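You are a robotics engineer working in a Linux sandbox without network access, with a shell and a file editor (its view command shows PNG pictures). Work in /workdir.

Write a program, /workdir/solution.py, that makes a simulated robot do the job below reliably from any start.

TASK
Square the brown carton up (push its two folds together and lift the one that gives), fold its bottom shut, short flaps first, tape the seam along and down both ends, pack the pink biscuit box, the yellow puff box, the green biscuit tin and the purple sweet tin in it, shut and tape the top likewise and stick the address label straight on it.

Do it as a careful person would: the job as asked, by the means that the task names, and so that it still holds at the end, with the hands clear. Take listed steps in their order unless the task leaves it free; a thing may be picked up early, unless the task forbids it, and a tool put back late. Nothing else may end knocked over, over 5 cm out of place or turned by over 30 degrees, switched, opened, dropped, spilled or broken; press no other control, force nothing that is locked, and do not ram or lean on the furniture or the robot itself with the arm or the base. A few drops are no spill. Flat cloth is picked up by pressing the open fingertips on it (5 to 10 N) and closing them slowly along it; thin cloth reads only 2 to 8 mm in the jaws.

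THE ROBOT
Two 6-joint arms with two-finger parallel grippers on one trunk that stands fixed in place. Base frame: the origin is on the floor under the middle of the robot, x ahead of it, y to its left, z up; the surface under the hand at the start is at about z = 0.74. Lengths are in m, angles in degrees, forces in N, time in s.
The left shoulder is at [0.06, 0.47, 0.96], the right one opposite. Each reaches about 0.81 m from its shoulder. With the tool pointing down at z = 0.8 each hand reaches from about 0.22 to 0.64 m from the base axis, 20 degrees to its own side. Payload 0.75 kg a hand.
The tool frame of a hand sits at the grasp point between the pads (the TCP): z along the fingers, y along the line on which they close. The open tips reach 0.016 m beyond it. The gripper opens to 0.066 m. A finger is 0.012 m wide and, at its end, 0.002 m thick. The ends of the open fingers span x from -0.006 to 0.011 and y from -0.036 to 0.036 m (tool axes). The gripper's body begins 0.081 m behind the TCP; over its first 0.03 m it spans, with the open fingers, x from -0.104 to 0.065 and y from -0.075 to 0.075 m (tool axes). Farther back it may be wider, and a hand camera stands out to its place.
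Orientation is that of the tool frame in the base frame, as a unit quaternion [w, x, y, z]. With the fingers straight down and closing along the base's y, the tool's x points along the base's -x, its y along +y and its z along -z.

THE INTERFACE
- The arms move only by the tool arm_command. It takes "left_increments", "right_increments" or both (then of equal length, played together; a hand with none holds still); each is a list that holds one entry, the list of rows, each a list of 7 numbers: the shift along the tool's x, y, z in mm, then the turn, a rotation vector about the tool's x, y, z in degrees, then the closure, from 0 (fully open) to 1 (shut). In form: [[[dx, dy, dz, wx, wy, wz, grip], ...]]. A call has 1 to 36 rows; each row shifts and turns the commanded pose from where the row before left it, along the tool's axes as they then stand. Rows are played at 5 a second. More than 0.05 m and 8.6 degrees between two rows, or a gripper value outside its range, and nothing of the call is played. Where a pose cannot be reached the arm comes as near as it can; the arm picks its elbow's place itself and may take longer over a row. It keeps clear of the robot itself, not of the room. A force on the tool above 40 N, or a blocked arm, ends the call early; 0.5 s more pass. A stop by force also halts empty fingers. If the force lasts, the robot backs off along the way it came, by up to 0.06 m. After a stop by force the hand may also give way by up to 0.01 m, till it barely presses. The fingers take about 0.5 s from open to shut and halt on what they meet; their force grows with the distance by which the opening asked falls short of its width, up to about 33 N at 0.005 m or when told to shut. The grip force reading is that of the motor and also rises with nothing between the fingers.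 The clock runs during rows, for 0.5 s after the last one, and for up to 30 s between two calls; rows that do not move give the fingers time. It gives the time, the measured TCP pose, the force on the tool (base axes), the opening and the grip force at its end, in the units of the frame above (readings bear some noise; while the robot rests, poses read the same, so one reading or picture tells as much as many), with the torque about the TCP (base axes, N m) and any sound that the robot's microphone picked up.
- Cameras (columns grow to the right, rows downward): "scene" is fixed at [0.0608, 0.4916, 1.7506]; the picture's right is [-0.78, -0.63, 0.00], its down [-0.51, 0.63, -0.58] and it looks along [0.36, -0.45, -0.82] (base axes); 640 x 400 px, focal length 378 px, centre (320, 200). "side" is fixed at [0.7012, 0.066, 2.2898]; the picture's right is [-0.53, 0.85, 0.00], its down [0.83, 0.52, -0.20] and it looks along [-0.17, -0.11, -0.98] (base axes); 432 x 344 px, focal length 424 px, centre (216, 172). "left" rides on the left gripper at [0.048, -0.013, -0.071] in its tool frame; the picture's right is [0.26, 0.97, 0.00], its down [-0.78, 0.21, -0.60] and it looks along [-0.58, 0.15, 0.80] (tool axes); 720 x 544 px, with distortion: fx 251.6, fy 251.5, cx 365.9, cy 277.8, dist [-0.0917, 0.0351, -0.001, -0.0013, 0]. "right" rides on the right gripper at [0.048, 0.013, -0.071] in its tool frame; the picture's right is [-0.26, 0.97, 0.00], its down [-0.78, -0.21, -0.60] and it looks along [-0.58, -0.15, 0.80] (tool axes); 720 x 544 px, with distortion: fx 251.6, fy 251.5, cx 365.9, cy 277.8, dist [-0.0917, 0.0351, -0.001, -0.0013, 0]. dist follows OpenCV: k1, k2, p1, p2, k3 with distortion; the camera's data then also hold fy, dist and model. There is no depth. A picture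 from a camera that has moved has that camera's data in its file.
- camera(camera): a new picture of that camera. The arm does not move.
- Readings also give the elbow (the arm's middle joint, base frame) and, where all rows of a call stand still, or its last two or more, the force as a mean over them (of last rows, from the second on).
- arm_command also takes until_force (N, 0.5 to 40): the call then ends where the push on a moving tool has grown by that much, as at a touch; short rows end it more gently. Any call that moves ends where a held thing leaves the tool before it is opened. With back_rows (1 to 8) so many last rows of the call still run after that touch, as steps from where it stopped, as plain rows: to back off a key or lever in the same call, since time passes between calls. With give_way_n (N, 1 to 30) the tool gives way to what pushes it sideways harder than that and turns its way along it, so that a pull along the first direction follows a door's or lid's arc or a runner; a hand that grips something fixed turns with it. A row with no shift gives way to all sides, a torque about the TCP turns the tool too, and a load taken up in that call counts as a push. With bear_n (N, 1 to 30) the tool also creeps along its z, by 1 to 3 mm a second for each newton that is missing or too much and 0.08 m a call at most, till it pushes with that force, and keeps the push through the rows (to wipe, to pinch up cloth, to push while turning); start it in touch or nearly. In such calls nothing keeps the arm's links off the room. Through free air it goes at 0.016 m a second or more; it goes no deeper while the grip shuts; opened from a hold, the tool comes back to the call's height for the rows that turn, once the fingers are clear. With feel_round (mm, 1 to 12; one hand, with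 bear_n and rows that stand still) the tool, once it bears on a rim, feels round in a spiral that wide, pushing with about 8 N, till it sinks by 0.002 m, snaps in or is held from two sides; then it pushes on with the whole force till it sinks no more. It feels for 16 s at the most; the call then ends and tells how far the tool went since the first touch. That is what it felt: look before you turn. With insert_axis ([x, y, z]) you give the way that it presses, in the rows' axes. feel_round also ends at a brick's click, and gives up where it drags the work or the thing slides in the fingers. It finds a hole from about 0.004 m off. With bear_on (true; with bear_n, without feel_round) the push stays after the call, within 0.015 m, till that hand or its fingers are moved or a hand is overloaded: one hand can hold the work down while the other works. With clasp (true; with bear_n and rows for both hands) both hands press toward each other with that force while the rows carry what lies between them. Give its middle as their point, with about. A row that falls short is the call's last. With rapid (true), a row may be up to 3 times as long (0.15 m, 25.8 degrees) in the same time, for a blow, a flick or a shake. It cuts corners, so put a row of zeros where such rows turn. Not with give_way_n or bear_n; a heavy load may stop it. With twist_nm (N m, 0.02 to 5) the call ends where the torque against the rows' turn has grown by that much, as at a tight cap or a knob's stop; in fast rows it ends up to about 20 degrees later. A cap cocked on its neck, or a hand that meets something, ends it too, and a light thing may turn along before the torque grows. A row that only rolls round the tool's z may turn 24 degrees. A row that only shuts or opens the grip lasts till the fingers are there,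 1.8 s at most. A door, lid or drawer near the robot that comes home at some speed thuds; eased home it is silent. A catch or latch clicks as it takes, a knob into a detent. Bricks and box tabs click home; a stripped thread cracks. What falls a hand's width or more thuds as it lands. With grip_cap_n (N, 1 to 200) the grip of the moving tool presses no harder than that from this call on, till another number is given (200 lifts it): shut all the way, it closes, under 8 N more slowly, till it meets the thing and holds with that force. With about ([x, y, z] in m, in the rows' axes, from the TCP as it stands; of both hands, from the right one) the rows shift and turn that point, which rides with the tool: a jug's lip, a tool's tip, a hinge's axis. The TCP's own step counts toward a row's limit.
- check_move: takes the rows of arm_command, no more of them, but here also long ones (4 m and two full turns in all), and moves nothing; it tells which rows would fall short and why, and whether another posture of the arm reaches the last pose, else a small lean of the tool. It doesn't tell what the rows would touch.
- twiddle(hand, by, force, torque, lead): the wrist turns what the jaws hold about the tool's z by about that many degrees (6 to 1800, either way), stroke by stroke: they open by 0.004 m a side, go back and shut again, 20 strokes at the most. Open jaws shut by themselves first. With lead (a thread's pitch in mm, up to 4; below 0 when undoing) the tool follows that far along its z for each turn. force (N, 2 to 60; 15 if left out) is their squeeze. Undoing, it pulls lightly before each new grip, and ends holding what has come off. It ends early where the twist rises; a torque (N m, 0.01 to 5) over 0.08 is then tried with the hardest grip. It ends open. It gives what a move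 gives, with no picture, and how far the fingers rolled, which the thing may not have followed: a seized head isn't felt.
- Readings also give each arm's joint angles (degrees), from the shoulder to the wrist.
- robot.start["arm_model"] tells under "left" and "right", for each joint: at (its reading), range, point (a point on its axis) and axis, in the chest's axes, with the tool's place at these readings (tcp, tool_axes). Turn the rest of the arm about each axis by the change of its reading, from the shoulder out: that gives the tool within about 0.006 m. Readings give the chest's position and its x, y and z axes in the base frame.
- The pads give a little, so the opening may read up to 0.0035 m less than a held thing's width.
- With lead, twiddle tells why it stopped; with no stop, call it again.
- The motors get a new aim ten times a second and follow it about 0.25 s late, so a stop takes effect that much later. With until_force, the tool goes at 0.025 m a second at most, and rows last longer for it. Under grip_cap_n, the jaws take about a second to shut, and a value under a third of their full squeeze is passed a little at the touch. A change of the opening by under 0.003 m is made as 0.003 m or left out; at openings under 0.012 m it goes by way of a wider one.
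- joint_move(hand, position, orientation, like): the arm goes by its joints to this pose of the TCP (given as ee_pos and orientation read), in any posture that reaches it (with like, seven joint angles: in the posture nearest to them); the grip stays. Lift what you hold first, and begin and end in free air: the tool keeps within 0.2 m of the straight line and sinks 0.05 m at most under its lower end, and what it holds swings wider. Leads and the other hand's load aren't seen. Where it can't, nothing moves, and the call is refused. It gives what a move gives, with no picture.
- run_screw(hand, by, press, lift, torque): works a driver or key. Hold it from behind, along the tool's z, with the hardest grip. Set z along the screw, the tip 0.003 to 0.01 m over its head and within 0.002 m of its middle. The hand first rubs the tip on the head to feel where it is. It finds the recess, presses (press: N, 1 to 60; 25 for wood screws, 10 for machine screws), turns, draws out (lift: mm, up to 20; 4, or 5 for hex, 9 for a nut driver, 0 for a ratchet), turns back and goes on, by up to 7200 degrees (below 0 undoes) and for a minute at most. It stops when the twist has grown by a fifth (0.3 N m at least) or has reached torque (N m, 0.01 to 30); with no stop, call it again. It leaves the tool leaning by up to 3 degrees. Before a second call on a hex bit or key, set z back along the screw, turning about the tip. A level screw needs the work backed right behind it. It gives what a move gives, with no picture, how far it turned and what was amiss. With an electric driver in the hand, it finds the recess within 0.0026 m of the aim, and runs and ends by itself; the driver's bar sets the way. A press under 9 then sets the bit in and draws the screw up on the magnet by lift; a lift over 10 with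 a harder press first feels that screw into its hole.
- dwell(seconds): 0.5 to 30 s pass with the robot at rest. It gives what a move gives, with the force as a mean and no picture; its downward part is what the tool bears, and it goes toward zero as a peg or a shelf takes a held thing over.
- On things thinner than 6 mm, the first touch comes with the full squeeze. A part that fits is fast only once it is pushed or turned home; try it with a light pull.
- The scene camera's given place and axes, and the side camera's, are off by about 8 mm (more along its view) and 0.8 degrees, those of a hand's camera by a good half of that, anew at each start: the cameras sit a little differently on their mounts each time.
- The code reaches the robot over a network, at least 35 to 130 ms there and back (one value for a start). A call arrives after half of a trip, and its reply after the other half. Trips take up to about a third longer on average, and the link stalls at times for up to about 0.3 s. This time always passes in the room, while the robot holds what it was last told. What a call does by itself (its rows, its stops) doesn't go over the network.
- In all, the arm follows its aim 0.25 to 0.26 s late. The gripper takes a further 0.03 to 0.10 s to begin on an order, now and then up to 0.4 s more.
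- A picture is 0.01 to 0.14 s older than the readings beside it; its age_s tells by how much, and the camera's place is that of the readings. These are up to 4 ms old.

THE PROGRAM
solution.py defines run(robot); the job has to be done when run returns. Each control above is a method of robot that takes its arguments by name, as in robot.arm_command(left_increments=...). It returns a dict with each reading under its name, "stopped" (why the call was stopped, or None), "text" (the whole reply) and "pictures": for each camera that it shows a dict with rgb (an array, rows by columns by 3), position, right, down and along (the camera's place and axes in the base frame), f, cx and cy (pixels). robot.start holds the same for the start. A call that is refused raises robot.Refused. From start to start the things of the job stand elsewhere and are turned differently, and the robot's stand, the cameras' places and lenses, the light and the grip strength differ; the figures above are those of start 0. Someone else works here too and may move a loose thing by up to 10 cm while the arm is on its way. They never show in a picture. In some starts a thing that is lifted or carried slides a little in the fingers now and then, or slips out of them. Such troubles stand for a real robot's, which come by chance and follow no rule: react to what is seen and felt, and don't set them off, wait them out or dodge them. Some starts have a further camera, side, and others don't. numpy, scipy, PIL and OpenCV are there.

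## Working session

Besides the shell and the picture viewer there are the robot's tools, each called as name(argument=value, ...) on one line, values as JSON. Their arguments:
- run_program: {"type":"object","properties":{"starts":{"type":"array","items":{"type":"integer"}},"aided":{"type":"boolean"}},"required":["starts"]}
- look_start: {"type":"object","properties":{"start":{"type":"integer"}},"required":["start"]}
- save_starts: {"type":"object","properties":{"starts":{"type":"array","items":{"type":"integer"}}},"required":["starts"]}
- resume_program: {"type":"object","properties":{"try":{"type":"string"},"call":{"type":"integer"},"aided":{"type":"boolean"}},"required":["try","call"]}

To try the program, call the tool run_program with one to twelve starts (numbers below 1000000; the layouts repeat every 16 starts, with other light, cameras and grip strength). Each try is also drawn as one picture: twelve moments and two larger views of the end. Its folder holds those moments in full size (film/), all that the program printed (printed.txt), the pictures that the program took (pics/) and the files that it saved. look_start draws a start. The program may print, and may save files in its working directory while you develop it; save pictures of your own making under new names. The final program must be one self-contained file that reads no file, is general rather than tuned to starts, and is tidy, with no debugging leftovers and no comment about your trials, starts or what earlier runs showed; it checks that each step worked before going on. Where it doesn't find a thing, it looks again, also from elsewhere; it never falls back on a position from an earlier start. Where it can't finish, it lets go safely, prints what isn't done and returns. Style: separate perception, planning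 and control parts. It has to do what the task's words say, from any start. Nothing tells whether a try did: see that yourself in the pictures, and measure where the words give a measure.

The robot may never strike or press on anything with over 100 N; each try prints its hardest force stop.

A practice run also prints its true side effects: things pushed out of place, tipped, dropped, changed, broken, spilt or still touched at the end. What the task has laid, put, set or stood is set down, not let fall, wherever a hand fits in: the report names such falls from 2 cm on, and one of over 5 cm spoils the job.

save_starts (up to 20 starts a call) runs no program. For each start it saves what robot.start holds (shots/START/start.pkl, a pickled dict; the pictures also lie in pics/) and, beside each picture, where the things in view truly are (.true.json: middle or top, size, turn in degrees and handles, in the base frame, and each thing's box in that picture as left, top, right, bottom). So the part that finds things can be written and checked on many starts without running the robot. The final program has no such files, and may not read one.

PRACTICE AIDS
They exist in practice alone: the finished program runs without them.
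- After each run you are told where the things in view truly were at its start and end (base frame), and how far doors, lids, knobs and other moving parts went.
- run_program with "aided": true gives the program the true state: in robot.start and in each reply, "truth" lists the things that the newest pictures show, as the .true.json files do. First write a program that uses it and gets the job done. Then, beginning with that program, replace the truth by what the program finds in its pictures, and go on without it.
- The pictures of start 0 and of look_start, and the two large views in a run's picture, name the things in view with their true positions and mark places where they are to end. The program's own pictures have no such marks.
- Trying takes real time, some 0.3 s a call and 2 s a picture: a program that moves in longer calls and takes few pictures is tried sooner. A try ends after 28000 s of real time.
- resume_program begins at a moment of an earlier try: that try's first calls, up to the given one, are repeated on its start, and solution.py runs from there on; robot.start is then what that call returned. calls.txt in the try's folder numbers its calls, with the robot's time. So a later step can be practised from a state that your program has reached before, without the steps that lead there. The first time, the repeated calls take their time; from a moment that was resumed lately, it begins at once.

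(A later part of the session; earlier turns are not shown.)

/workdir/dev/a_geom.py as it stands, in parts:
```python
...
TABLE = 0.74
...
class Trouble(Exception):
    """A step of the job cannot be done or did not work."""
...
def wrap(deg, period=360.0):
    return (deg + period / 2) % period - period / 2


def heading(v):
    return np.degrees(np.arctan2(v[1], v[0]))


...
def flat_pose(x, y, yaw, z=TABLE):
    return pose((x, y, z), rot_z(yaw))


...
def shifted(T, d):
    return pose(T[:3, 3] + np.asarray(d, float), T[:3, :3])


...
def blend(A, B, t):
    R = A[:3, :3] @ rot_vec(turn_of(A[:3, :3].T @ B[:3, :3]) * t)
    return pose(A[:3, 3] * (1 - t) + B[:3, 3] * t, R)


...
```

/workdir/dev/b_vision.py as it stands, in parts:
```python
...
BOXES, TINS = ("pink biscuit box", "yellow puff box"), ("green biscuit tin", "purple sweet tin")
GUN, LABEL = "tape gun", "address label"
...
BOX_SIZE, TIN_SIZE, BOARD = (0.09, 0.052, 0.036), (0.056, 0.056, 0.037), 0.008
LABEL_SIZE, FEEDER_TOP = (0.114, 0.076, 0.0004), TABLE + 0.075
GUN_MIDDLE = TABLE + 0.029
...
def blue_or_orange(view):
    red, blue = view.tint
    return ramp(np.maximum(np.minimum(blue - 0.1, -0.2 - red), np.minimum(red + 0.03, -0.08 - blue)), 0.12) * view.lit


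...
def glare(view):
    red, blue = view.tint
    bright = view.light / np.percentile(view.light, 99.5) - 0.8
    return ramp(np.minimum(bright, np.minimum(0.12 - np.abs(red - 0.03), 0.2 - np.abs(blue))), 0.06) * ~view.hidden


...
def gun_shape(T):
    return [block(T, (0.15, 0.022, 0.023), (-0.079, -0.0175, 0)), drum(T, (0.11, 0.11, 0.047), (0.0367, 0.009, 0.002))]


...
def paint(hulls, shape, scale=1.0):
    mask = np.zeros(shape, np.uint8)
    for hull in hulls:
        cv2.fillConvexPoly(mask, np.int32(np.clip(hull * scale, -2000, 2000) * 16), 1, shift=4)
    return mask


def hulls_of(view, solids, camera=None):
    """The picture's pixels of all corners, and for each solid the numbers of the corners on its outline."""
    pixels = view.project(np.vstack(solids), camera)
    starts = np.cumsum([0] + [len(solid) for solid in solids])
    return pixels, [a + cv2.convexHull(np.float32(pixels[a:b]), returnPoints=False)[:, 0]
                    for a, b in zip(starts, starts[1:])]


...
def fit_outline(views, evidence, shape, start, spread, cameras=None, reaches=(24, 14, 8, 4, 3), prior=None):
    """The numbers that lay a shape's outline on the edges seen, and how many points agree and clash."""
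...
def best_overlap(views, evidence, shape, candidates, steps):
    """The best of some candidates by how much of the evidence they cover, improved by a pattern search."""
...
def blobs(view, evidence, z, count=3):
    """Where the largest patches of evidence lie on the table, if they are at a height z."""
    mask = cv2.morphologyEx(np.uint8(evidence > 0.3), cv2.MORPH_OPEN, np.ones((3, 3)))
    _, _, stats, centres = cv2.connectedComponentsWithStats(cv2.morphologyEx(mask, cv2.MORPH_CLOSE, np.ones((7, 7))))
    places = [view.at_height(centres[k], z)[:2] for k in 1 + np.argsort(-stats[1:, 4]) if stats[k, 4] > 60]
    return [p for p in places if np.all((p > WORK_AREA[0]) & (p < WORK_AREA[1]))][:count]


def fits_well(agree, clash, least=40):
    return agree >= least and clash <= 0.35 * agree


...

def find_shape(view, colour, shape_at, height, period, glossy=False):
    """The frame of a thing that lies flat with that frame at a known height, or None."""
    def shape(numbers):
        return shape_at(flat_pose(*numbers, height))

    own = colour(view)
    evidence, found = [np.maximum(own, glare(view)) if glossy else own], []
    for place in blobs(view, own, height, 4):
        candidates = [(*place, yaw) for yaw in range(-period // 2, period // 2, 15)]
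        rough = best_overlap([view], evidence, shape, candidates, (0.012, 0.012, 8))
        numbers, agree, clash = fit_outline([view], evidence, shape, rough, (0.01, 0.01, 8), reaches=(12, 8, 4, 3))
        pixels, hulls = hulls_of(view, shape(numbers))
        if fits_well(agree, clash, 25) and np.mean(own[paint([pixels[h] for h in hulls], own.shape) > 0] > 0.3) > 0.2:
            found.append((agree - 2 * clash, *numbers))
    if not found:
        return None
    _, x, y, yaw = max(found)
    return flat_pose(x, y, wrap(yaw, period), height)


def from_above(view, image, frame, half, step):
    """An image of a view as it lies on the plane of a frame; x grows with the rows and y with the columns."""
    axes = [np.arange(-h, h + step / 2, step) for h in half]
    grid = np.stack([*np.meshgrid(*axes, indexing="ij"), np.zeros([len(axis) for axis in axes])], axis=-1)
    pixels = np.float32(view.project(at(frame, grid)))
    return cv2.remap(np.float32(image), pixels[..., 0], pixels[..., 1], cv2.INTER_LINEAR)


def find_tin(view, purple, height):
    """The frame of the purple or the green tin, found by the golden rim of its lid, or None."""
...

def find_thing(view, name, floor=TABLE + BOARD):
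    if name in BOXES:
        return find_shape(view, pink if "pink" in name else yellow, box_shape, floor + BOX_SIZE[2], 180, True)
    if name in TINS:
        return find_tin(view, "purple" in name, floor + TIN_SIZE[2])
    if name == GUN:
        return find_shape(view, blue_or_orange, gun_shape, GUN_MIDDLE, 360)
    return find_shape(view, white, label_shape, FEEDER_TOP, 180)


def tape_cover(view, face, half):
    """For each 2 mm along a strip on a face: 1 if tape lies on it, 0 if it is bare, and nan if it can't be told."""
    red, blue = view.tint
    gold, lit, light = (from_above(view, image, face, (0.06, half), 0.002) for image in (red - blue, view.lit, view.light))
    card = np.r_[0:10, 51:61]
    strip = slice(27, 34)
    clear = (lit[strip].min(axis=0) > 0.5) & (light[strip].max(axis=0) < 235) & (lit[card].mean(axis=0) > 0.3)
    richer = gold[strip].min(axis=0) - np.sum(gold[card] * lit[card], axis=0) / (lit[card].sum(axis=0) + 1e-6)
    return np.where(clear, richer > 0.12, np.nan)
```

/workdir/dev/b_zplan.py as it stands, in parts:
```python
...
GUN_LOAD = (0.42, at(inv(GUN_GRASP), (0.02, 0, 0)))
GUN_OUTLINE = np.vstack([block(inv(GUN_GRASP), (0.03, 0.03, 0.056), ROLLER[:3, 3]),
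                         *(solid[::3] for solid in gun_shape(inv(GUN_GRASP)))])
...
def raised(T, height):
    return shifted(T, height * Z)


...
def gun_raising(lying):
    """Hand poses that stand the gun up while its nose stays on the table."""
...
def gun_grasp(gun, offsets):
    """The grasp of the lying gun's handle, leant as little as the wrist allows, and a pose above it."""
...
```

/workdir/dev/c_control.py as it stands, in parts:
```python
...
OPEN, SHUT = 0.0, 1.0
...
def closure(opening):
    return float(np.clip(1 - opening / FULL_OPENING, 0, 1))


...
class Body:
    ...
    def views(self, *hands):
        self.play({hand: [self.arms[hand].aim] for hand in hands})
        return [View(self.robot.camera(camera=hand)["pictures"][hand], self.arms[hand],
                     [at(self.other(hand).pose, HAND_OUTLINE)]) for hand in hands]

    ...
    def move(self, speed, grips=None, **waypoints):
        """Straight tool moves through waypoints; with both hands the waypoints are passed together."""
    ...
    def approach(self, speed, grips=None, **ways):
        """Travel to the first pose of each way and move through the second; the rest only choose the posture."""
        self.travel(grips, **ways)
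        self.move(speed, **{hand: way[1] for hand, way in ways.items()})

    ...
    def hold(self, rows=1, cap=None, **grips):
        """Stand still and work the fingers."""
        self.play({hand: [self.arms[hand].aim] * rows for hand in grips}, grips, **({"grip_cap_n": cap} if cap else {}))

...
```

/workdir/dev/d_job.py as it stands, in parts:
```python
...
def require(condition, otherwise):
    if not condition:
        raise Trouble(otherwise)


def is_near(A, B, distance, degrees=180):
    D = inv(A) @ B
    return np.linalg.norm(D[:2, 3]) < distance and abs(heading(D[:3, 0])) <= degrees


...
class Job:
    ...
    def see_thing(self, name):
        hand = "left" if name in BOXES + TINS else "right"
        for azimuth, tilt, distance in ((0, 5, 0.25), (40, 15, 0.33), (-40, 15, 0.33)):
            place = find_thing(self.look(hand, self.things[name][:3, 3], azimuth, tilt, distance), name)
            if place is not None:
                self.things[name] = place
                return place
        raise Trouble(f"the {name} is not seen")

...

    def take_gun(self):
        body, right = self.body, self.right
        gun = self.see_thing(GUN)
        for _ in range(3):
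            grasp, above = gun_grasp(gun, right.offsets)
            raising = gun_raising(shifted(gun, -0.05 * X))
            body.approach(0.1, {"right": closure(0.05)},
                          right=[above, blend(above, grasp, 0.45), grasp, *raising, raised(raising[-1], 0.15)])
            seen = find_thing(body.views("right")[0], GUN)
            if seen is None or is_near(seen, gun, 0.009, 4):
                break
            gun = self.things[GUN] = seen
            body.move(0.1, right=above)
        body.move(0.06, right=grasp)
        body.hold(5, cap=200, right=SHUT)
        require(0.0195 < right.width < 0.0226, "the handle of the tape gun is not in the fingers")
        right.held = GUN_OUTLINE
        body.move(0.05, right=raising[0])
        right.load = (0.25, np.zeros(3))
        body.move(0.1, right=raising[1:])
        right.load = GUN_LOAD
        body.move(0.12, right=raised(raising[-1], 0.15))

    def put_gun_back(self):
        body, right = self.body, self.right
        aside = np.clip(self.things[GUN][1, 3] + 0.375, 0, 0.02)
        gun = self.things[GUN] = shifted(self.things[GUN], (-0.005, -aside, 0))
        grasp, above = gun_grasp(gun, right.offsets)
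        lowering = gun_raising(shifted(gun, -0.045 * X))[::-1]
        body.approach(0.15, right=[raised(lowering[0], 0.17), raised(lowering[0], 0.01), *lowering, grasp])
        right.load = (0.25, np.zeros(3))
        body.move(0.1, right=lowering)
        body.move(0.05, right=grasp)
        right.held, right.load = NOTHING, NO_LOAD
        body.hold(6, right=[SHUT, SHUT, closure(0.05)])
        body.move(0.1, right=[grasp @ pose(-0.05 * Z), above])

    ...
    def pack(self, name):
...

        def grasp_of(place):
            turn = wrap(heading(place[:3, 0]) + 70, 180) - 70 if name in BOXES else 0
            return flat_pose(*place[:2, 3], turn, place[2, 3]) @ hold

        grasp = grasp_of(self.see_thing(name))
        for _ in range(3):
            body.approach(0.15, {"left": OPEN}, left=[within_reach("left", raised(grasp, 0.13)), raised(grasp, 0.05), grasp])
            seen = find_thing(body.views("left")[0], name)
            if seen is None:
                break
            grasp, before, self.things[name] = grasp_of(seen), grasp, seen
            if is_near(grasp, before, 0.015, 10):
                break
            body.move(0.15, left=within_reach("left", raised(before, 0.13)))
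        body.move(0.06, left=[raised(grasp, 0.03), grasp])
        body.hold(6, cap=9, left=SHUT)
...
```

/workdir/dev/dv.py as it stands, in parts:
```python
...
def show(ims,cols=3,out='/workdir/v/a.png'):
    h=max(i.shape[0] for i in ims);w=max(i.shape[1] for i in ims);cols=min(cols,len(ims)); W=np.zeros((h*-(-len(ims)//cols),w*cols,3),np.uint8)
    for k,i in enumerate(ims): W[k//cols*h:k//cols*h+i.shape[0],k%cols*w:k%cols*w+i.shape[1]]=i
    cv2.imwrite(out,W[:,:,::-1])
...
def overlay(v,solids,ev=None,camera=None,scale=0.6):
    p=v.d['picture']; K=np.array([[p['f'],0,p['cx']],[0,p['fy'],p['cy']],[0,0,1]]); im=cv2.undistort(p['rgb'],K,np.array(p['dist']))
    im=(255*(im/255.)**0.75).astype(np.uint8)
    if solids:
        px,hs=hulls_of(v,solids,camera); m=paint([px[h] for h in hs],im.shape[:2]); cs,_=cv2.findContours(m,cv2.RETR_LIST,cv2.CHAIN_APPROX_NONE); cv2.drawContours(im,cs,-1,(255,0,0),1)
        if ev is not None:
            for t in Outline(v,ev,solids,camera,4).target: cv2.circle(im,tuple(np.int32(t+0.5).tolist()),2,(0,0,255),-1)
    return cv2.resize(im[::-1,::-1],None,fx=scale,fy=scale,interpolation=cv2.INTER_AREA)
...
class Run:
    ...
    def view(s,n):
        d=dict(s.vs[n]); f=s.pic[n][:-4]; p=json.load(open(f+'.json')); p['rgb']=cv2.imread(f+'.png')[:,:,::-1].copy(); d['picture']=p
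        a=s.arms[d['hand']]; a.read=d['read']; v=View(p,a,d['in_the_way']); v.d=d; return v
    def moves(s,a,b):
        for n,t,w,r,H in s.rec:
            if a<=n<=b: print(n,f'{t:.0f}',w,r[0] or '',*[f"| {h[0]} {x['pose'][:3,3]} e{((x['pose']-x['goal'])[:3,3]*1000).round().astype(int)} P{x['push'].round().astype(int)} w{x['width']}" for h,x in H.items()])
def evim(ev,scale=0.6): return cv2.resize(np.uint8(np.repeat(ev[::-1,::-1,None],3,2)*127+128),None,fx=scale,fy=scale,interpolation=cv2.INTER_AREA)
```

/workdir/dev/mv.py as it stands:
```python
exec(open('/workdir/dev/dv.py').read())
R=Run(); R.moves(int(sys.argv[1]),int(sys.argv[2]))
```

```bash
cd /workdir/dev; W=190 ./lg
```

```text
088_start2/
== 5 fold the long flaps of the bottom
 > fold_long_flaps call 220 t=287
 carton [230, 231] ('bottom up', [0.421, -0.031], [49, 3, 49, 44, 95, 95]) (242, 33, 100) 0.5s | mid [ 0.424 -0.028 0.864] yaw 48.0 tilt 90 bbf=45 fbf=45 lbf=95 lw=87 rbf=96 
== 6 tape the bottom
 > tape_seam call 231 t=304
 carton [234, 235] ('bottom up', [0.421, -0.031], [48, 4, 49, 45, 95, 95]) (250, 27, 100) 0.3s | mid [ 0.424 -0.028 0.864] yaw 48.0 tilt 90 bbf=45 fbf=45 lbf=95 lw=87 rbf=96 
 carton [241] ('bottom up', [0.422, -0.029], [49, 3, 90, 90, 95, 95]) (141, 0, 50) 0.1s | mid [ 0.422 -0.028 0.864] yaw 48.0 tilt 90 bbf=90 fbf=90 lbf=95 lw=87 rbf=96 
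 > take_gun call 241 t=312
 thing 244 tape gun (([ 0.457, -0.372, 0.769]), 10) true [0.46, -0.37, 0.769] yaw 10.0 tilt 0
 thing 248 tape gun (([ 0.45 , -0.35 , 0.769]), -24) true [0.46, -0.37, 0.769] yaw 10.0 tilt 0
 thing 253 tape gun (([ 0.452, -0.371, 0.769]), 9) true [0.46, -0.37, 0.769] yaw 10.0 tilt 0
 thing 258 tape gun None true [0.46, -0.37, 0.769] yaw 10.0 tilt 0
 > run_tape call 263 t=346
 ! 269 355.6 heard: rip
 ! 271 361.1 heard: rip
 ! 272 362.5 heard: rip
 ! 273 364.9 heard: rip
 ! 276 373.2 heard: rip, rip
 ! 277 375.6 heard: rip
 ! 278 378.6 heard: rip
 ! 279 381.4 heard: rip
 ! 281 384.0 heard: rip
 ! 283 386.7 heard: rip
 ! 284 390.9 heard: snap
 > put_gun_back call 287 t=398
 > seam_is_taped call 293 t=414
 tape 296 #########################################################################################################
 tape 296 #######
 tape 299 ###.#####################################################################################################
 tape 299 #######
== 7 set the carton straight
 > set_straight call 299 t=422
 carton [302, 303] ('bottom up', [0.426, -0.023], [47, 4, 90, 90, 95, 95]) (278, 61, 100) 0.1s | mid [ 0.428 -0.019 0.864] yaw 47.0 tilt 90 bbf=90 btf~2 fbf=90 lbf=95 lw=87 rbf=96 
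 carton [315, 316] ('bottom up', [0.38, -0.027], [0, 2, 90, 90, 95, 95]) (210, 45, 100) 0.1s | mid [ 0.382 -0.021 0.864] yaw 0.0 tilt 90 bbf=90 btf~2 fbf=90 lbf=95 lw=87 rbf=96 
== 8 turn it over
 > turn_over call 316 t=448
 carton [331, 332] ('upright', [0.377, -0.03], [0, -2, 1, 1, -1, 5]) (140, 22, 100) 0.2s | mid [ 0.378 -0.026 0.79 ] yaw 0.0 tilt 90 bbf~90 fbf~90 lbf=93 lw=87 rbf=94 
== 9 open its flaps wide
 > spread_flaps call 332 t=494
 carton [342, 343] ('upright', [0.382, -0.028], [1, -3, -36, -29, 0, 4]) (174, 8, 100) 0.3s | mid [ 0.384 -0.024 0.79 ] yaw 1.0 tilt 90 bbf~90 btf=-36 fbf~90 ftf=-31 lbf=93 lw=87 rbf=94 
end 343 508.4 mid [ 0.384 -0.024 0.79 ] yaw 1.0 tilt 90 bbf~90 btf=-36 fbf~90 ftf=-31 lbf=93 lw=87 rbf=94 
```

```bash
cd /workdir/dev; rm -f /workdir/v/a.png; python3 - <<'E'
exec(open('/workdir/dev/dv.py').read())
r=Run('088')
ims=[cv2.resize((255*(cv2.imread(r.pic[n])[::-1,::-1,::-1]/255.)**0.8).astype(np.uint8),None,fx=0.5,fy=0.5,interpolation=cv2.INTER_AREA) for n in (248,253,258,296,299,342)]
show(ims,3)
E
./mk 'TRIES=1; FIRST=10; RESUME="/workdir/runs/088_start2/state_end.pkl"'
```

```text
(no output)
```

View /workdir/v/a.png

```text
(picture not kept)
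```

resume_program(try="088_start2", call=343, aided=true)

```text
start 2: the program ran to its end; ended at 726 s after 139 calls; force stops 0; side effects: none; picture: runs/089_start2/film.png
truly, at the start (base frame, m): brown carton middle [0.45, 0.045, 0.742], turned -90.0 degrees; pink biscuit box middle [0.372, 0.39, 0.766], turned -90.0 degrees; brown carton inside top [0.407, 0.045, 0.818], turned -90.0 degrees; yellow puff box middle [0.468, 0.39, 0.766], turned -90.0 degrees; green biscuit tin middle [0.372, 0.282, 0.766], turned -90.0 degrees; purple sweet tin middle [0.468, 0.282, 0.766], turned -90.0 degrees; address label middle [0.654, -0.345, 0.815], turned -90.0 degrees; order board middle [0.42, 0.345, 0.744], turned -90.0 degrees; brown carton back bottom flap middle [0.363, -0.105, 0.751], turned to 0.0 degrees (shut 90.0, open 0.0); brown carton front bottom flap middle [0.363, 0.045, 0.742], turned to 0.0 degrees (shut 90.0, open 0.0); brown carton left bottom flap middle [0.367, 0.08, 0.748], turned to 0.0 degrees (shut 90.0, open 0.0); brown carton right bottom flap middle [0.367, -0.14, 0.744], turned to -0.0 degrees (shut 90.0, open 0.0); brown carton back wall middle [0.45, -0.105, 0.751], turned to 178.0 degrees (shut 90.0, open 0.0); brown carton left wall middle [0.45, 0.08, 0.748], turned to 2.0 degrees (shut 90.0, open 0.0); brown carton right wall middle [0.45, -0.14, 0.744], turned to 2.0 degrees (shut 90.0, open 0.0); brown carton back top flap middle [0.536, -0.105, 0.751], turned to 0.0 degrees (shut 90.0, open 0.0)
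truly, at the end (base frame, m): brown carton middle [0.479, 0.024, 0.79], turned -49.0 degrees; pink biscuit box middle [0.451, -0.007, 0.765], turned -49.0 degrees; yellow puff box middle [0.398, -0.051, 0.765], turned -48.0 degrees; green biscuit tin middle [0.451, -0.013, 0.802], turned -50.0 degrees; purple sweet tin middle [0.403, -0.054, 0.802], turned -49.0 degrees; address label middle [0.654, -0.345, 0.815], turned -90.0 degrees; blue tape gun middle [0.458, -0.373, 0.769], turned 9.0 degrees; order board middle [0.42, 0.345, 0.744], turned -90.0 degrees; brown carton back top flap middle [0.39, -0.062, 0.861], turned to 53.3 degrees (shut 90.0, open 0.0); brown carton right top flap middle [0.47, -0.086, 0.83], turned to 96.0 degrees (shut 90.0, open 0.0); brown carton right wall middle [0.496, -0.114, 0.79], turned to 87.4 degrees (shut 90.0, open 0.0); brown carton back wall middle [0.367, -0.082, 0.79], turned to 92.6 degrees (shut 90.0, open 0.0); brown carton left top flap middle [0.376, 0.028, 0.83], turned to 95.5 degrees (shut 90.0, open 0.0); brown carton left wall middle [0.35, 0.056, 0.79], turned to 87.4 degrees (shut 90.0, open 0.0); label feeder middle [0.68, -0.345, 0.777], turned -90.0 degrees; brown carton front top flap middle [0.456, 0.004, 0.861], turned to 53.3 degrees (shut 90.0, open 0.0)
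truly, parts that move: brown carton back bottom flap turns from 90 (shut) to 0 (open) degrees: 0 at the start, -1.4 to 90.5 on the way, 90.2 at the end; brown carton front bottom flap turns from 90 (shut) to 0 (open) degrees: 0 at the start, -1.4 to 90.5 on the way, 90.2 at the end; brown carton left bottom flap turns from 90 (shut) to 0 (open) degrees: 0 at the start, 0 to 95.4 on the way, 89.8 at the end; brown carton right bottom flap turns from 90 (shut) to 0 (open) degrees: -0 at the start, -0 to 96.4 on the way, 89.9 at the end; brown carton back wall turns from 90 (shut) to 0 (open) degrees: 178 at the start, 90.3 to 178 on the way, 92.6 at the end; brown carton left wall turns from 90 (shut) to 0 (open) degrees: 2 at the start, 2 to 89.7 on the way, 87.4 at the end; brown carton right wall turns from 90 (shut) to 0 (open) degrees: 2 at the start, 2 to 89.7 on the way, 87.4 at the end; brown carton back top flap turns from 90 (shut) to 0 (open) degrees: 0 at the start, -74.7 to 90.5 on the way, 53.3 at the end
Trouble in trying to tape the top: the handle of the tape gun is not in the fingers
```

```bash
cd /workdir/dev; W=190 ./lg | grep -v "heard: rip"
```

```text
089_start2/
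== 10 pack the pink biscuit box
 > pack pink biscuit box call 343 t=508
 thing 347 pink biscuit box (([0.376, 0.389, 0.784]), 90) true [0.372, 0.39, 0.766] yaw -90.0 tilt 0
 thing 351 pink biscuit box (([0.374, 0.387, 0.784]), -90) true [0.372, 0.39, 0.766] yaw -90.0 tilt 0
== 11 pack the yellow puff box
 > pack yellow puff box call 360 t=538
 thing 364 yellow puff box (([0.472, 0.388, 0.784]), -90) true [0.468, 0.39, 0.766] yaw -90.0 tilt 0
 thing 368 yellow puff box (([0.469, 0.387, 0.784]), -90) true [0.468, 0.39, 0.766] yaw -90.0 tilt 0
== 12 pack the green biscuit tin
 > pack green biscuit tin call 377 t=569
 thing 381 green biscuit tin (([0.373, 0.28 , 0.785]), 0) true [0.372, 0.282, 0.766] yaw -90.0 tilt 0
 thing 385 green biscuit tin (([0.373, 0.28 , 0.785]), 0) true [0.372, 0.282, 0.766] yaw -90.0 tilt 0
== 13 pack the purple sweet tin
 > pack purple sweet tin call 394 t=595
 thing 398 purple sweet tin (([0.47 , 0.279, 0.785]), 0) true [0.468, 0.282, 0.766] yaw -90.0 tilt 0
 thing 402 purple sweet tin (([0.469, 0.28 , 0.785]), 0) true [0.468, 0.282, 0.766] yaw -90.0 tilt 0
== 14 fold the short flaps of the top
 > fold_short_flaps call 411 t=621
 carton [415, 416] ('upright', [0.382, -0.027], [1, -3, -36, -29, 0, 5]) (176, 6, 100) 0.2s | mid [ 0.384 -0.022 0.79 ] yaw 2.0 tilt 90 bbf~90 btf=-36 fbf~90 ftf=-31 lbf=90 lw=87 rbf=90 
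 ! 422 638.2 stopped in row 4 (left hand): the held thing left the tool
 ! 423 639.2 stopped in row 2 (left hand): the held thing left the tool
 carton [432, 433] ('upright', [0.425, -0.027], [39, -1, -35, -31, 95, 95]) (260, 8, 100) 0.5s | mid [ 0.426 -0.024 0.79 ] yaw 39.0 tilt 90 bbf=90 btf=-36 fbf~90 ftf=-31 lbf=90 ltf=96 lw=87 
== 15 fold the long flaps of the top
 > fold_long_flaps call 433 t=654
 carton [443, 444] ('upright', [0.421, -0.031], [41, -2, 47, 45, 95, 95]) (269, 8, 100) 0.5s | mid [ 0.422 -0.028 0.79 ] yaw 41.0 tilt 90 bbf=90 btf=45 fbf~90 ftf=45 lbf=90 ltf=96 lw=87 rbf=
== 16 tape the top
 > tape_seam call 444 t=673
 carton [447, 448] ('upright', [0.421, -0.031], [41, -1, 48, 46, 95, 95]) (275, 7, 100) 0.2s | mid [ 0.422 -0.028 0.79 ] yaw 41.0 tilt 90 bbf=90 btf=45 fbf~90 ftf=45 lbf=90 ltf=96 lw=87 rbf=
 carton [454] ('upright', [0.421, -0.029], [40, -3, 90, 90, 95, 95]) (113, 0, 50) 0.1s | mid [ 0.422 -0.028 0.79 ] yaw 41.0 tilt 90 bbf=90 btf=90 fbf=90 ftf=90 lbf=90 ltf=96 lw=87 rbf=90 rtf
 > take_gun call 454 t=681
 thing 457 tape gun (([ 0.454, -0.375, 0.769]), 9) true [0.458, -0.372, 0.769] yaw 9.0 tilt 0
 thing 461 tape gun (([ 0.449, -0.352, 0.769]), -26) true [0.458, -0.372, 0.769] yaw 9.0 tilt 0
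 thing 466 tape gun (([ 0.45 , -0.373, 0.769]), 8) true [0.458, -0.372, 0.769] yaw 9.0 tilt 0
 thing 471 tape gun None true [0.458, -0.372, 0.769] yaw 9.0 tilt 0
 TROUBLE 473 the handle of the tape gun is not in the fingers [('take_gun', 1521), ('require', 1228)]
 473 l p [0.388 0.006 0.857] err [ 0.4 -1.2 0.2] F [-0.3, 0.3, 12.7] w 0.0647
 473 r p [ 0.414 -0.398 0.77 ] err [ 0.7 -1.7 -0.3] F [0.4, 0.1, 2.5] w 0.0228
 > let_go call 473 t=707
 > park call 481 t=718
== 16 tape the top
gave up
end 482 725.5 mid [ 0.423 -0.029 0.79 ] yaw 41.0 tilt 90 bbf~90 btf=53 fbf~90 ftf=53 lbf~90 ltf=96 lw=87 rbf~90 rtf=96 
```

```bash
cd /workdir/dev; rm -f /workdir/v/a.png; python3 - <<'E'
exec(open('/workdir/dev/dv.py').read())
r=Run('089'); ims=[]
for n in (457,461,471):
    v=r.view(n); t=v.d['truth']['blue tape gun']; T=flat_pose(*t['centre'][:2],t['yaw'],GUN_MIDDLE); ev=blue_or_orange(v)
    sh=lambda k: gun_shape(flat_pose(*k,GUN_MIDDLE))
    k,a,c=fit_outline([v],[ev],sh,(*t['centre'][:2],t['yaw']),(0.01,0.01,8),reaches=(24,12,8,4,3)); print(n,t['centre'],t['yaw'],k,a,c)
    ims+=[overlay(v,sh(k),ev,scale=0.55)]
ims+=[evim(blue_or_orange(r.view(n)),0.55) for n in (457,461,471)]
show(ims,3)
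E
python3 mv.py 468 474 | cut -c1-170; python3 - <<'E'
exec(open('/workdir/dev/dv.py').read())
Run('088').moves(258,264)
E
```

```text
457 [0.458, -0.372, 0.769] 9.0 [ 0.454 -0.375  9.032] 60 0
461 [0.458, -0.372, 0.769] 9.0 [ 0.451 -0.374  8.102] 90 1
471 [0.458, -0.372, 0.769] 9.0 [ 0.451 -0.374  8.039] 89 1
468 702 ('take_gun', 1512)  | r [ 0.415 -0.423  0.895] e[-2  0 -2] P[0 0 0] w0.0498
469 703 ('take_gun', 1512)  | r [ 0.414 -0.411  0.84 ] e[-1  0  0] P[0 0 0] w0.0498
470 704 ('take_gun', 1514)  | r [ 0.415 -0.411  0.84 ] e[-1  0  0] P[0 0 0] w0.0498
472 706 ('take_gun', 1519)  | r [ 0.414 -0.398  0.77 ] e[ 1 -2  0] P[0 0 0] w0.0498
473 707 ('take_gun', 1520)  | r [ 0.414 -0.398  0.77 ] e[ 1 -2  0] P[0 0 0] w0.0228
474 709 ('let_go', 1752)  | l [0.389 0.005 0.858] e[ 1 -2  2] P[0 0 0] w0.0653
259 336 ('take_gun', 1519)  | r [ 0.416 -0.397  0.77 ] e[ 1 -2  0] P[0 0 0] w0.0502
260 338 ('take_gun', 1520)  | r [ 0.416 -0.397  0.77 ] e[ 1 -2  0] P[0 0 0] w0.0224
261 340 ('take_gun', 1523)  | r [ 0.368 -0.379  0.782] e[ 0 -1 -2] P[0 0 0] w0.0218
262 344 ('take_gun', 1525)  | r [ 0.467 -0.386  0.92 ] e[0 0 1] P[0 0 0] w0.0218
263 346 ('take_gun', 1527)  | r [ 0.467 -0.386  1.066] e[-1  1 -4] P[0 0 0] w0.0218
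264 348 ('run_tape', 1557)  | r [ 0.581 -0.168  1.14 ] e[-2  2 -4] P[0 0 0] w0.0218
```

View /workdir/v/a.png

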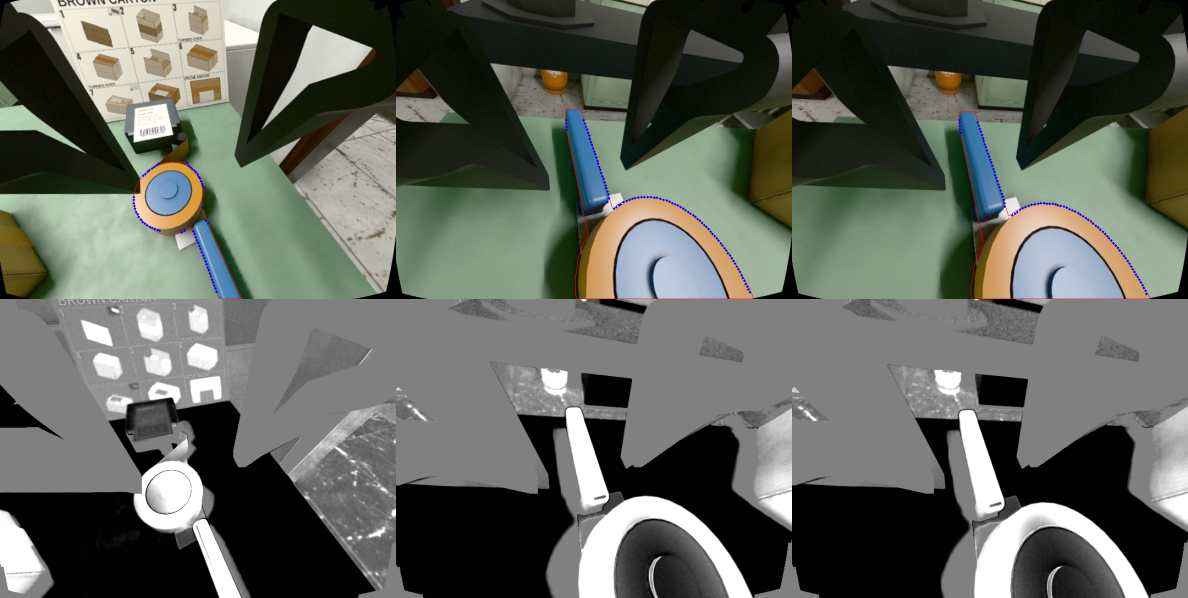

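```bash
cd /workdir/dev; python3 - <<'E'
v=open('b_vision.py').read()
a=v.index('def find_shape'); b=v.index('def from_above')
v=v[:a]+'''def find_shape(view, colour, shape_at, height, period, expected=None, glossy=False):
    """The frame of a thing that lies flat with that frame at a known height, or None."""
    def shape(numbers):
        return shape_at(flat_pose(*numbers, height))

    own = colour(view)
    evidence, found = [np.maximum(own, glare(view)) if glossy else own], []
    starts = [best_overlap([view], evidence, shape, [(*place, yaw) for yaw in range(-period // 2, period // 2, 15)],
                           (0.012, 0.012, 8)) for place in blobs(view, own, height, 4)]
    if expected is not None:
        starts.append((*expected[:2, 3], heading(expected[:3, 0])))
    for start in starts:
        numbers, agree, clash = fit_outline([view], evidence, shape, start, (0.01, 0.01, 8), reaches=(20, 12, 8, 4, 3))
        pixels, hulls = hulls_of(view, shape(numbers))
        if fits_well(agree, clash, 25) and np.mean(own[paint([pixels[h] for h in hulls], own.shape) > 0] > 0.3) > 0.2:
            found.append((agree - 2 * clash, *numbers))
    if not found:
        return None
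    _, x, y, yaw = max(found)
    return flat_pose(x, y, wrap(yaw, period), height)


'''+v[b:]
a=v.index('def find_thing'); b=v.index('def tape_cover')
v=v[:a]+'''def find_thing(view, name, expected=None, floor=TABLE + BOARD):
    if name in BOXES:
        colour = pink if "pink" in name else yellow
        return find_shape(view, colour, box_shape, floor + BOX_SIZE[2], 180, expected, glossy=True)
    if name in TINS:
        return find_tin(view, "purple" in name, floor + TIN_SIZE[2])
    if name == GUN:
        return find_shape(view, blue_or_orange, gun_shape, GUN_MIDDLE, 360, expected)
    return find_shape(view, white, label_shape, FEEDER_TOP, 180, expected)


'''+v[b:]
open('b_vision.py','w').write(v)
d=open('d_job.py').read()
d=d.replace("azimuth, tilt, distance), name)\n","azimuth, tilt, distance), name, self.things[name])\n")
d=d.replace('''seen = find_thing(body.views("left")[0], name)''','''seen = find_thing(body.views("left")[0], name, self.things[name])''')
a=d.index('    def take_gun'); b=d.index('    def put_gun_back')
d=d[:a]+'''    def take_gun(self):
        body, right = self.body, self.right
        for _ in range(3):
            gun = self.see_thing(GUN)
            grasp, above = gun_grasp(gun, right.offsets)
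            raising = gun_raising(shifted(gun, -0.05 * X))
            body.approach(0.1, {"right": closure(0.05)},
                          right=[above, blend(above, grasp, 0.45), grasp, *raising, raised(raising[-1], 0.15)])
            seen = find_thing(body.views("right")[0], GUN, gun)
            if seen is not None and is_near(seen, gun, 0.014, 5):
                break
            body.move(0.1, right=above)
        else:
            raise Trouble("the tape gun is not seen under the fingers")
        body.move(0.06, right=gun_grasp(blend(gun, seen, 0.5), right.offsets)[0])
        body.hold(5, cap=200, right=SHUT)
        require(0.019 < right.width < 0.026, "the handle of the tape gun is not in the fingers")
        right.held = GUN_OUTLINE
        body.move(0.05, right=raising[0])
        right.load = (0.25, np.zeros(3))
        body.move(0.1, right=raising[1:])
        right.load = GUN_LOAD
        body.move(0.12, right=raised(raising[-1], 0.15))
        require(0.02 < right.width < 0.0227, "the tape gun does not sit straight in the fingers")

'''+d[b:]
open('d_job.py','w').write(d)
E
./mk 'TRIES=1; FIRST=16; RESUME="/workdir/runs/089_start2/state_444.pkl"'
```

```text
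(no output)
```

resume_program(try="089_start2", call=444, aided=true)

```text
start 2: the program ran to its end; ended at 839 s after 93 calls; force stops 0; side effects: none; picture: runs/090_start2/film.png
truly, at the start (base frame, m): brown carton middle [0.45, 0.045, 0.742], turned -90.0 degrees; pink biscuit box middle [0.372, 0.39, 0.766], turned -90.0 degrees; brown carton inside top [0.407, 0.045, 0.818], turned -90.0 degrees; yellow puff box middle [0.468, 0.39, 0.766], turned -90.0 degrees; green biscuit tin middle [0.372, 0.282, 0.766], turned -90.0 degrees; purple sweet tin middle [0.468, 0.282, 0.766], turned -90.0 degrees; address label middle [0.654, -0.345, 0.815], turned -90.0 degrees; order board middle [0.42, 0.345, 0.744], turned -90.0 degrees; brown carton back bottom flap middle [0.363, -0.105, 0.751], turned to 0.0 degrees (shut 90.0, open 0.0); brown carton front bottom flap middle [0.363, 0.045, 0.742], turned to 0.0 degrees (shut 90.0, open 0.0); brown carton left bottom flap middle [0.367, 0.08, 0.748], turned to 0.0 degrees (shut 90.0, open 0.0); brown carton right bottom flap middle [0.367, -0.14, 0.744], turned to -0.0 degrees (shut 90.0, open 0.0); brown carton back wall middle [0.45, -0.105, 0.751], turned to 178.0 degrees (shut 90.0, open 0.0); brown carton left wall middle [0.45, 0.08, 0.748], turned to 2.0 degrees (shut 90.0, open 0.0); brown carton right wall middle [0.45, -0.14, 0.744], turned to 2.0 degrees (shut 90.0, open 0.0); brown carton back top flap middle [0.536, -0.105, 0.751], turned to 0.0 degrees (shut 90.0, open 0.0)
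truly, at the end (base frame, m): brown carton middle [0.488, 0.026, 0.79], turned -52.0 degrees; pink biscuit box middle [0.457, -0.003, 0.765], turned -51.0 degrees; brown carton inside top [0.427, -0.021, 0.748], turned -52.0 degrees; yellow puff box middle [0.402, -0.045, 0.765], turned -50.0 degrees; green biscuit tin middle [0.456, -0.01, 0.802], turned -53.0 degrees; purple sweet tin middle [0.407, -0.05, 0.802], turned -51.0 degrees; address label middle [0.415, -0.042, 0.84], turned 36.0 degrees; blue tape gun middle [0.458, -0.374, 0.769], turned 9.0 degrees; order board middle [0.42, 0.345, 0.744], turned -90.0 degrees; brown carton right top flap middle [0.474, -0.083, 0.83], turned to 96.0 degrees (shut 90.0, open 0.0); brown carton right wall middle [0.498, -0.112, 0.79], turned to 87.4 degrees (shut 90.0, open 0.0); brown carton back top flap middle [0.401, -0.05, 0.838], turned to 90.4 degrees (shut 90.0, open 0.0); brown carton back wall middle [0.371, -0.073, 0.79], turned to 92.6 degrees (shut 90.0, open 0.0); brown carton left top flap middle [0.385, 0.036, 0.83], turned to 95.5 degrees (shut 90.0, open 0.0); brown carton left wall middle [0.36, 0.064, 0.79], turned to 87.4 degrees (shut 90.0, open 0.0); label feeder middle [0.68, -0.345, 0.777], turned -90.0 degrees
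truly, parts that move: brown carton back bottom flap turns from 90 (shut) to 0 (open) degrees: 0 at the start, 0 to 90.4 on the way, 90 at the end; brown carton front bottom flap turns from 90 (shut) to 0 (open) degrees: 0 at the start, 0 to 90.4 on the way, 90 at the end; brown carton left bottom flap turns from 90 (shut) to 0 (open) degrees: 0 at the start, 0 to 92.6 on the way, 89.7 at the end; brown carton right bottom flap turns from 90 (shut) to 0 (open) degrees: -0 at the start, -0 to 93.9 on the way, 89.7 at the end; brown carton back wall turns from 90 (shut) to 0 (open) degrees: 178 at the start, 92.6 to 178 on the way, 92.6 at the end; brown carton left wall turns from 90 (shut) to 0 (open) degrees: 2 at the start, 2 to 87.4 on the way, 87.4 at the end; brown carton right wall turns from 90 (shut) to 0 (open) degrees: 2 at the start, 2 to 87.4 on the way, 87.4 at the end; brown carton back top flap turns from 90 (shut) to 0 (open) degrees: 0 at the start, -35.8 to 90.5 on the way, 90.4 at the end
The carton is packed, taped and labelled.
```

```bash
cd /workdir/dev; W=190 ./lg | grep -v "heard: rip"
```

```text
090_start2/
== 16 tape the top
 > tape_seam call 444 t=673
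 carton [447, 448] ('upright', [0.421, -0.031], [41, -1, 47, 45, 95, 95]) (277, 5, 100) 0.2s | mid [ 0.422 -0.028 0.79 ] yaw 41.0 tilt 90 bbf=90 btf=45 fbf~90 ftf=45 lbf=90 ltf=96 lw=87 rbf~
 carton [454] ('upright', [0.421, -0.029], [40, -3, 90, 90, 95, 95]) (116, 0, 50) 0.1s | mid [ 0.422 -0.028 0.79 ] yaw 41.0 tilt 90 bbf=90 btf=90 fbf=90 ftf=90 lbf=90 ltf=96 lw=87 rbf~90 rtf
 > take_gun call 454 t=681
 thing 457 tape gun (([ 0.455, -0.375, 0.769]), 9) true [0.458, -0.372, 0.769] yaw 9.0 tilt 0
 thing 461 tape gun (([ 0.451, -0.374, 0.769]), 8) true [0.458, -0.372, 0.769] yaw 9.0 tilt 0
 > run_tape call 466 t=704
 ! 472 714.1 heard: snap, rip, rip
 ! 487 749.1 heard: snap
 > put_gun_back call 490 t=756
 > seam_is_taped call 496 t=772
 tape 499 #########################################################################################################
 tape 499 #######
 tape 502 #########################################################################################################
 tape 502 #######
== 17 stick the label on
 > stick_label call 502 t=780
 carton [505, 506] ('upright', [0.428, -0.026], [37, -2, 90, 90, 95, 95]) (301, 25, 100) 0.1s | mid [ 0.43 -0.022 0.79 ] yaw 38.0 tilt 90 bbf=90 btf=90 fbf~90 ftf=90 lbf=90 ltf=96 lw=87 rbf~
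 thing 509 address label (([ 0.651, -0.348, 0.815]), 0) true [0.654, -0.345, 0.815] yaw -90.0 tilt 0
== 18 take the hands away
 > park call 536 t=836
end 537 838.9 mid [ 0.43 -0.024 0.79 ] yaw 38.0 tilt 90 bbf~90 btf=90 fbf~90 ftf~90 lbf~90 ltf=96 lw=87 rbf~90 rtf=96 
```

```bash
cd /workdir/dev; rm -f /workdir/v/a.png; python3 - <<'E'
exec(open('/workdir/dev/dv.py').read())
r=Run('090'); print(sorted(r.pic)[-8:])
ns=[499,502,sorted(r.pic)[-1]]
ims=[cv2.resize((255*(cv2.imread(r.pic[n])[::-1,::-1,::-1][170:,130:610]/255.)**0.8).astype(np.uint8),None,fx=0.9,fy=0.9,interpolation=cv2.INTER_AREA) for n in ns]
show(ims,3)
r.moves(467,490)
E
grep -c rip ../runs/090_start2/log.txt; cat ../runs/090_start2/printed.txt | tail; ls ../runs/090_start2/ ../runs/090_start2/film
```

```text
[457, 461, 499, 502, 505, 506, 509, 536]
467 707 ('run_tape', 1562)  | r [ 0.556 -0.192  1.065] e[-3  1 -5] P[0 0 0] w0.0218
468 709 ('run_tape', 1562)  | r [ 0.596 -0.24   0.921] e[-2 -1 -3] P[0 0 0] w0.0218
469 710 ('run_tape', 1565)  | l [0.388 0.006 0.857] e[ 0 -1  0] P[  0   0 -18] w0.0647
470 711 ('run_tape', 1566)  | r [ 0.593 -0.234  0.922] e[ 0 -1 -3] P[0 0 0] w0.0218
471 712 ('run_tape', 1567)  | r [ 0.584 -0.221  0.924] e[-4  6  0] P[-4  5  1] w0.0218
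472 714 ('run_tape', 1568)  | r [ 0.572 -0.203  0.977] e[-6 12  1] P[-4  5  3] w0.0221
473 718 ('run_tape', 1569)  | r [ 0.529 -0.152  1.028] e[-7 14  2] P[-2  3  3] w0.0218
474 720 ('run_tape', 1570)  | r [ 0.507 -0.129  1.035] e[-3  6  4] P[-1  2 -3] w0.0218
475 721 ('run_tape', 1571)  | r [ 0.487 -0.107  1.037] e[-6  8  4] P[-2  2 -9] w0.0218
476 723 ('run_tape', 1572)  | r [ 0.445 -0.062  1.038] e[-9  6  0] P[-2  2 -9] w0.0218
477 729 ('run_tape', 1574)  | l [0.435 0.061 0.86 ] e[1 0 0] P[0 0 0] w0.001
478 729 ('run_tape', 1576)  | l [0.433 0.062 0.853] e[0 1 2] P[  0   0 -15] w0.001
479 732 ('run_tape', 1578)  | r [ 0.406 -0.016  1.038] e[-9  6  0] P[-2  2 -9] w0.0218
480 734 ('run_tape', 1578)  | r [0.363 0.034 1.037] e[-10   6   0] P[-2  2 -9] w0.0218
481 737 ('run_tape', 1578)  | r [0.302 0.103 1.017] e[-12   5  -4] P[-2  2 -8] w0.0218
482 740 ('run_tape', 1578)  | r [0.243 0.161 0.968] e[-24   5 -11] P[-2  2 -7] w0.0218
483 742 ('run_tape', 1579)  | r [0.239 0.177 0.95 ] e[-11   1  -9] P[-1  2 -3] w0.0218
484 742 ('run_tape', 1580)  | r [0.254 0.172 0.952] e[ 2 -2 -3] P[0 0 0] w0.0218
485 743 ('run_tape', 1581)  | r [0.272 0.163 0.951] e[16 -6 -4] P[ 4 -5  0] w0.0228
486 745 ('run_tape', 1582)  | r [0.272 0.162 0.921] e[16 -6 -4] P[ 4 -5 -1] w0.0228
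487 749 ('run_tape', 1583)  | r [0.304 0.121 0.967] e[12 -4  2] P[ 4 -5  0] w0.0228
488 751 ('run_tape', 1584)  | r [0.275 0.147 0.967] e[ 2 -1 -4] P[0 0 0] w0.0228
489 752 ('run_tape', 1586)  | l [0.434 0.062 0.897] e[ 1  1 -4] P[0 0 0] w0.001
490 756 ('run_tape', 1587)  | r [ 0.414 -0.016  1.164] e[ 2  1 -7] P[0 0 0] w0.0228
11
The carton is packed, taped and labelled.
../runs/090_start2/:
calls.txt
film
film.png
log.txt
pics
printed.txt
rec.pkl
solution.py
state_444.pkl
state_454.pkl
state_466.pkl
state_490.pkl
state_496.pkl
state_502.pkl
state_536.pkl
state_end.pkl

../runs/090_start2/film:
00_508s.png
01_536s.png
02_564s.png
03_595s.png
04_626s.png
05_660s.png
06_660s.png
07_695s.png
08_734s.png
09_775s.png
10_816s.png
11_839s.png
```

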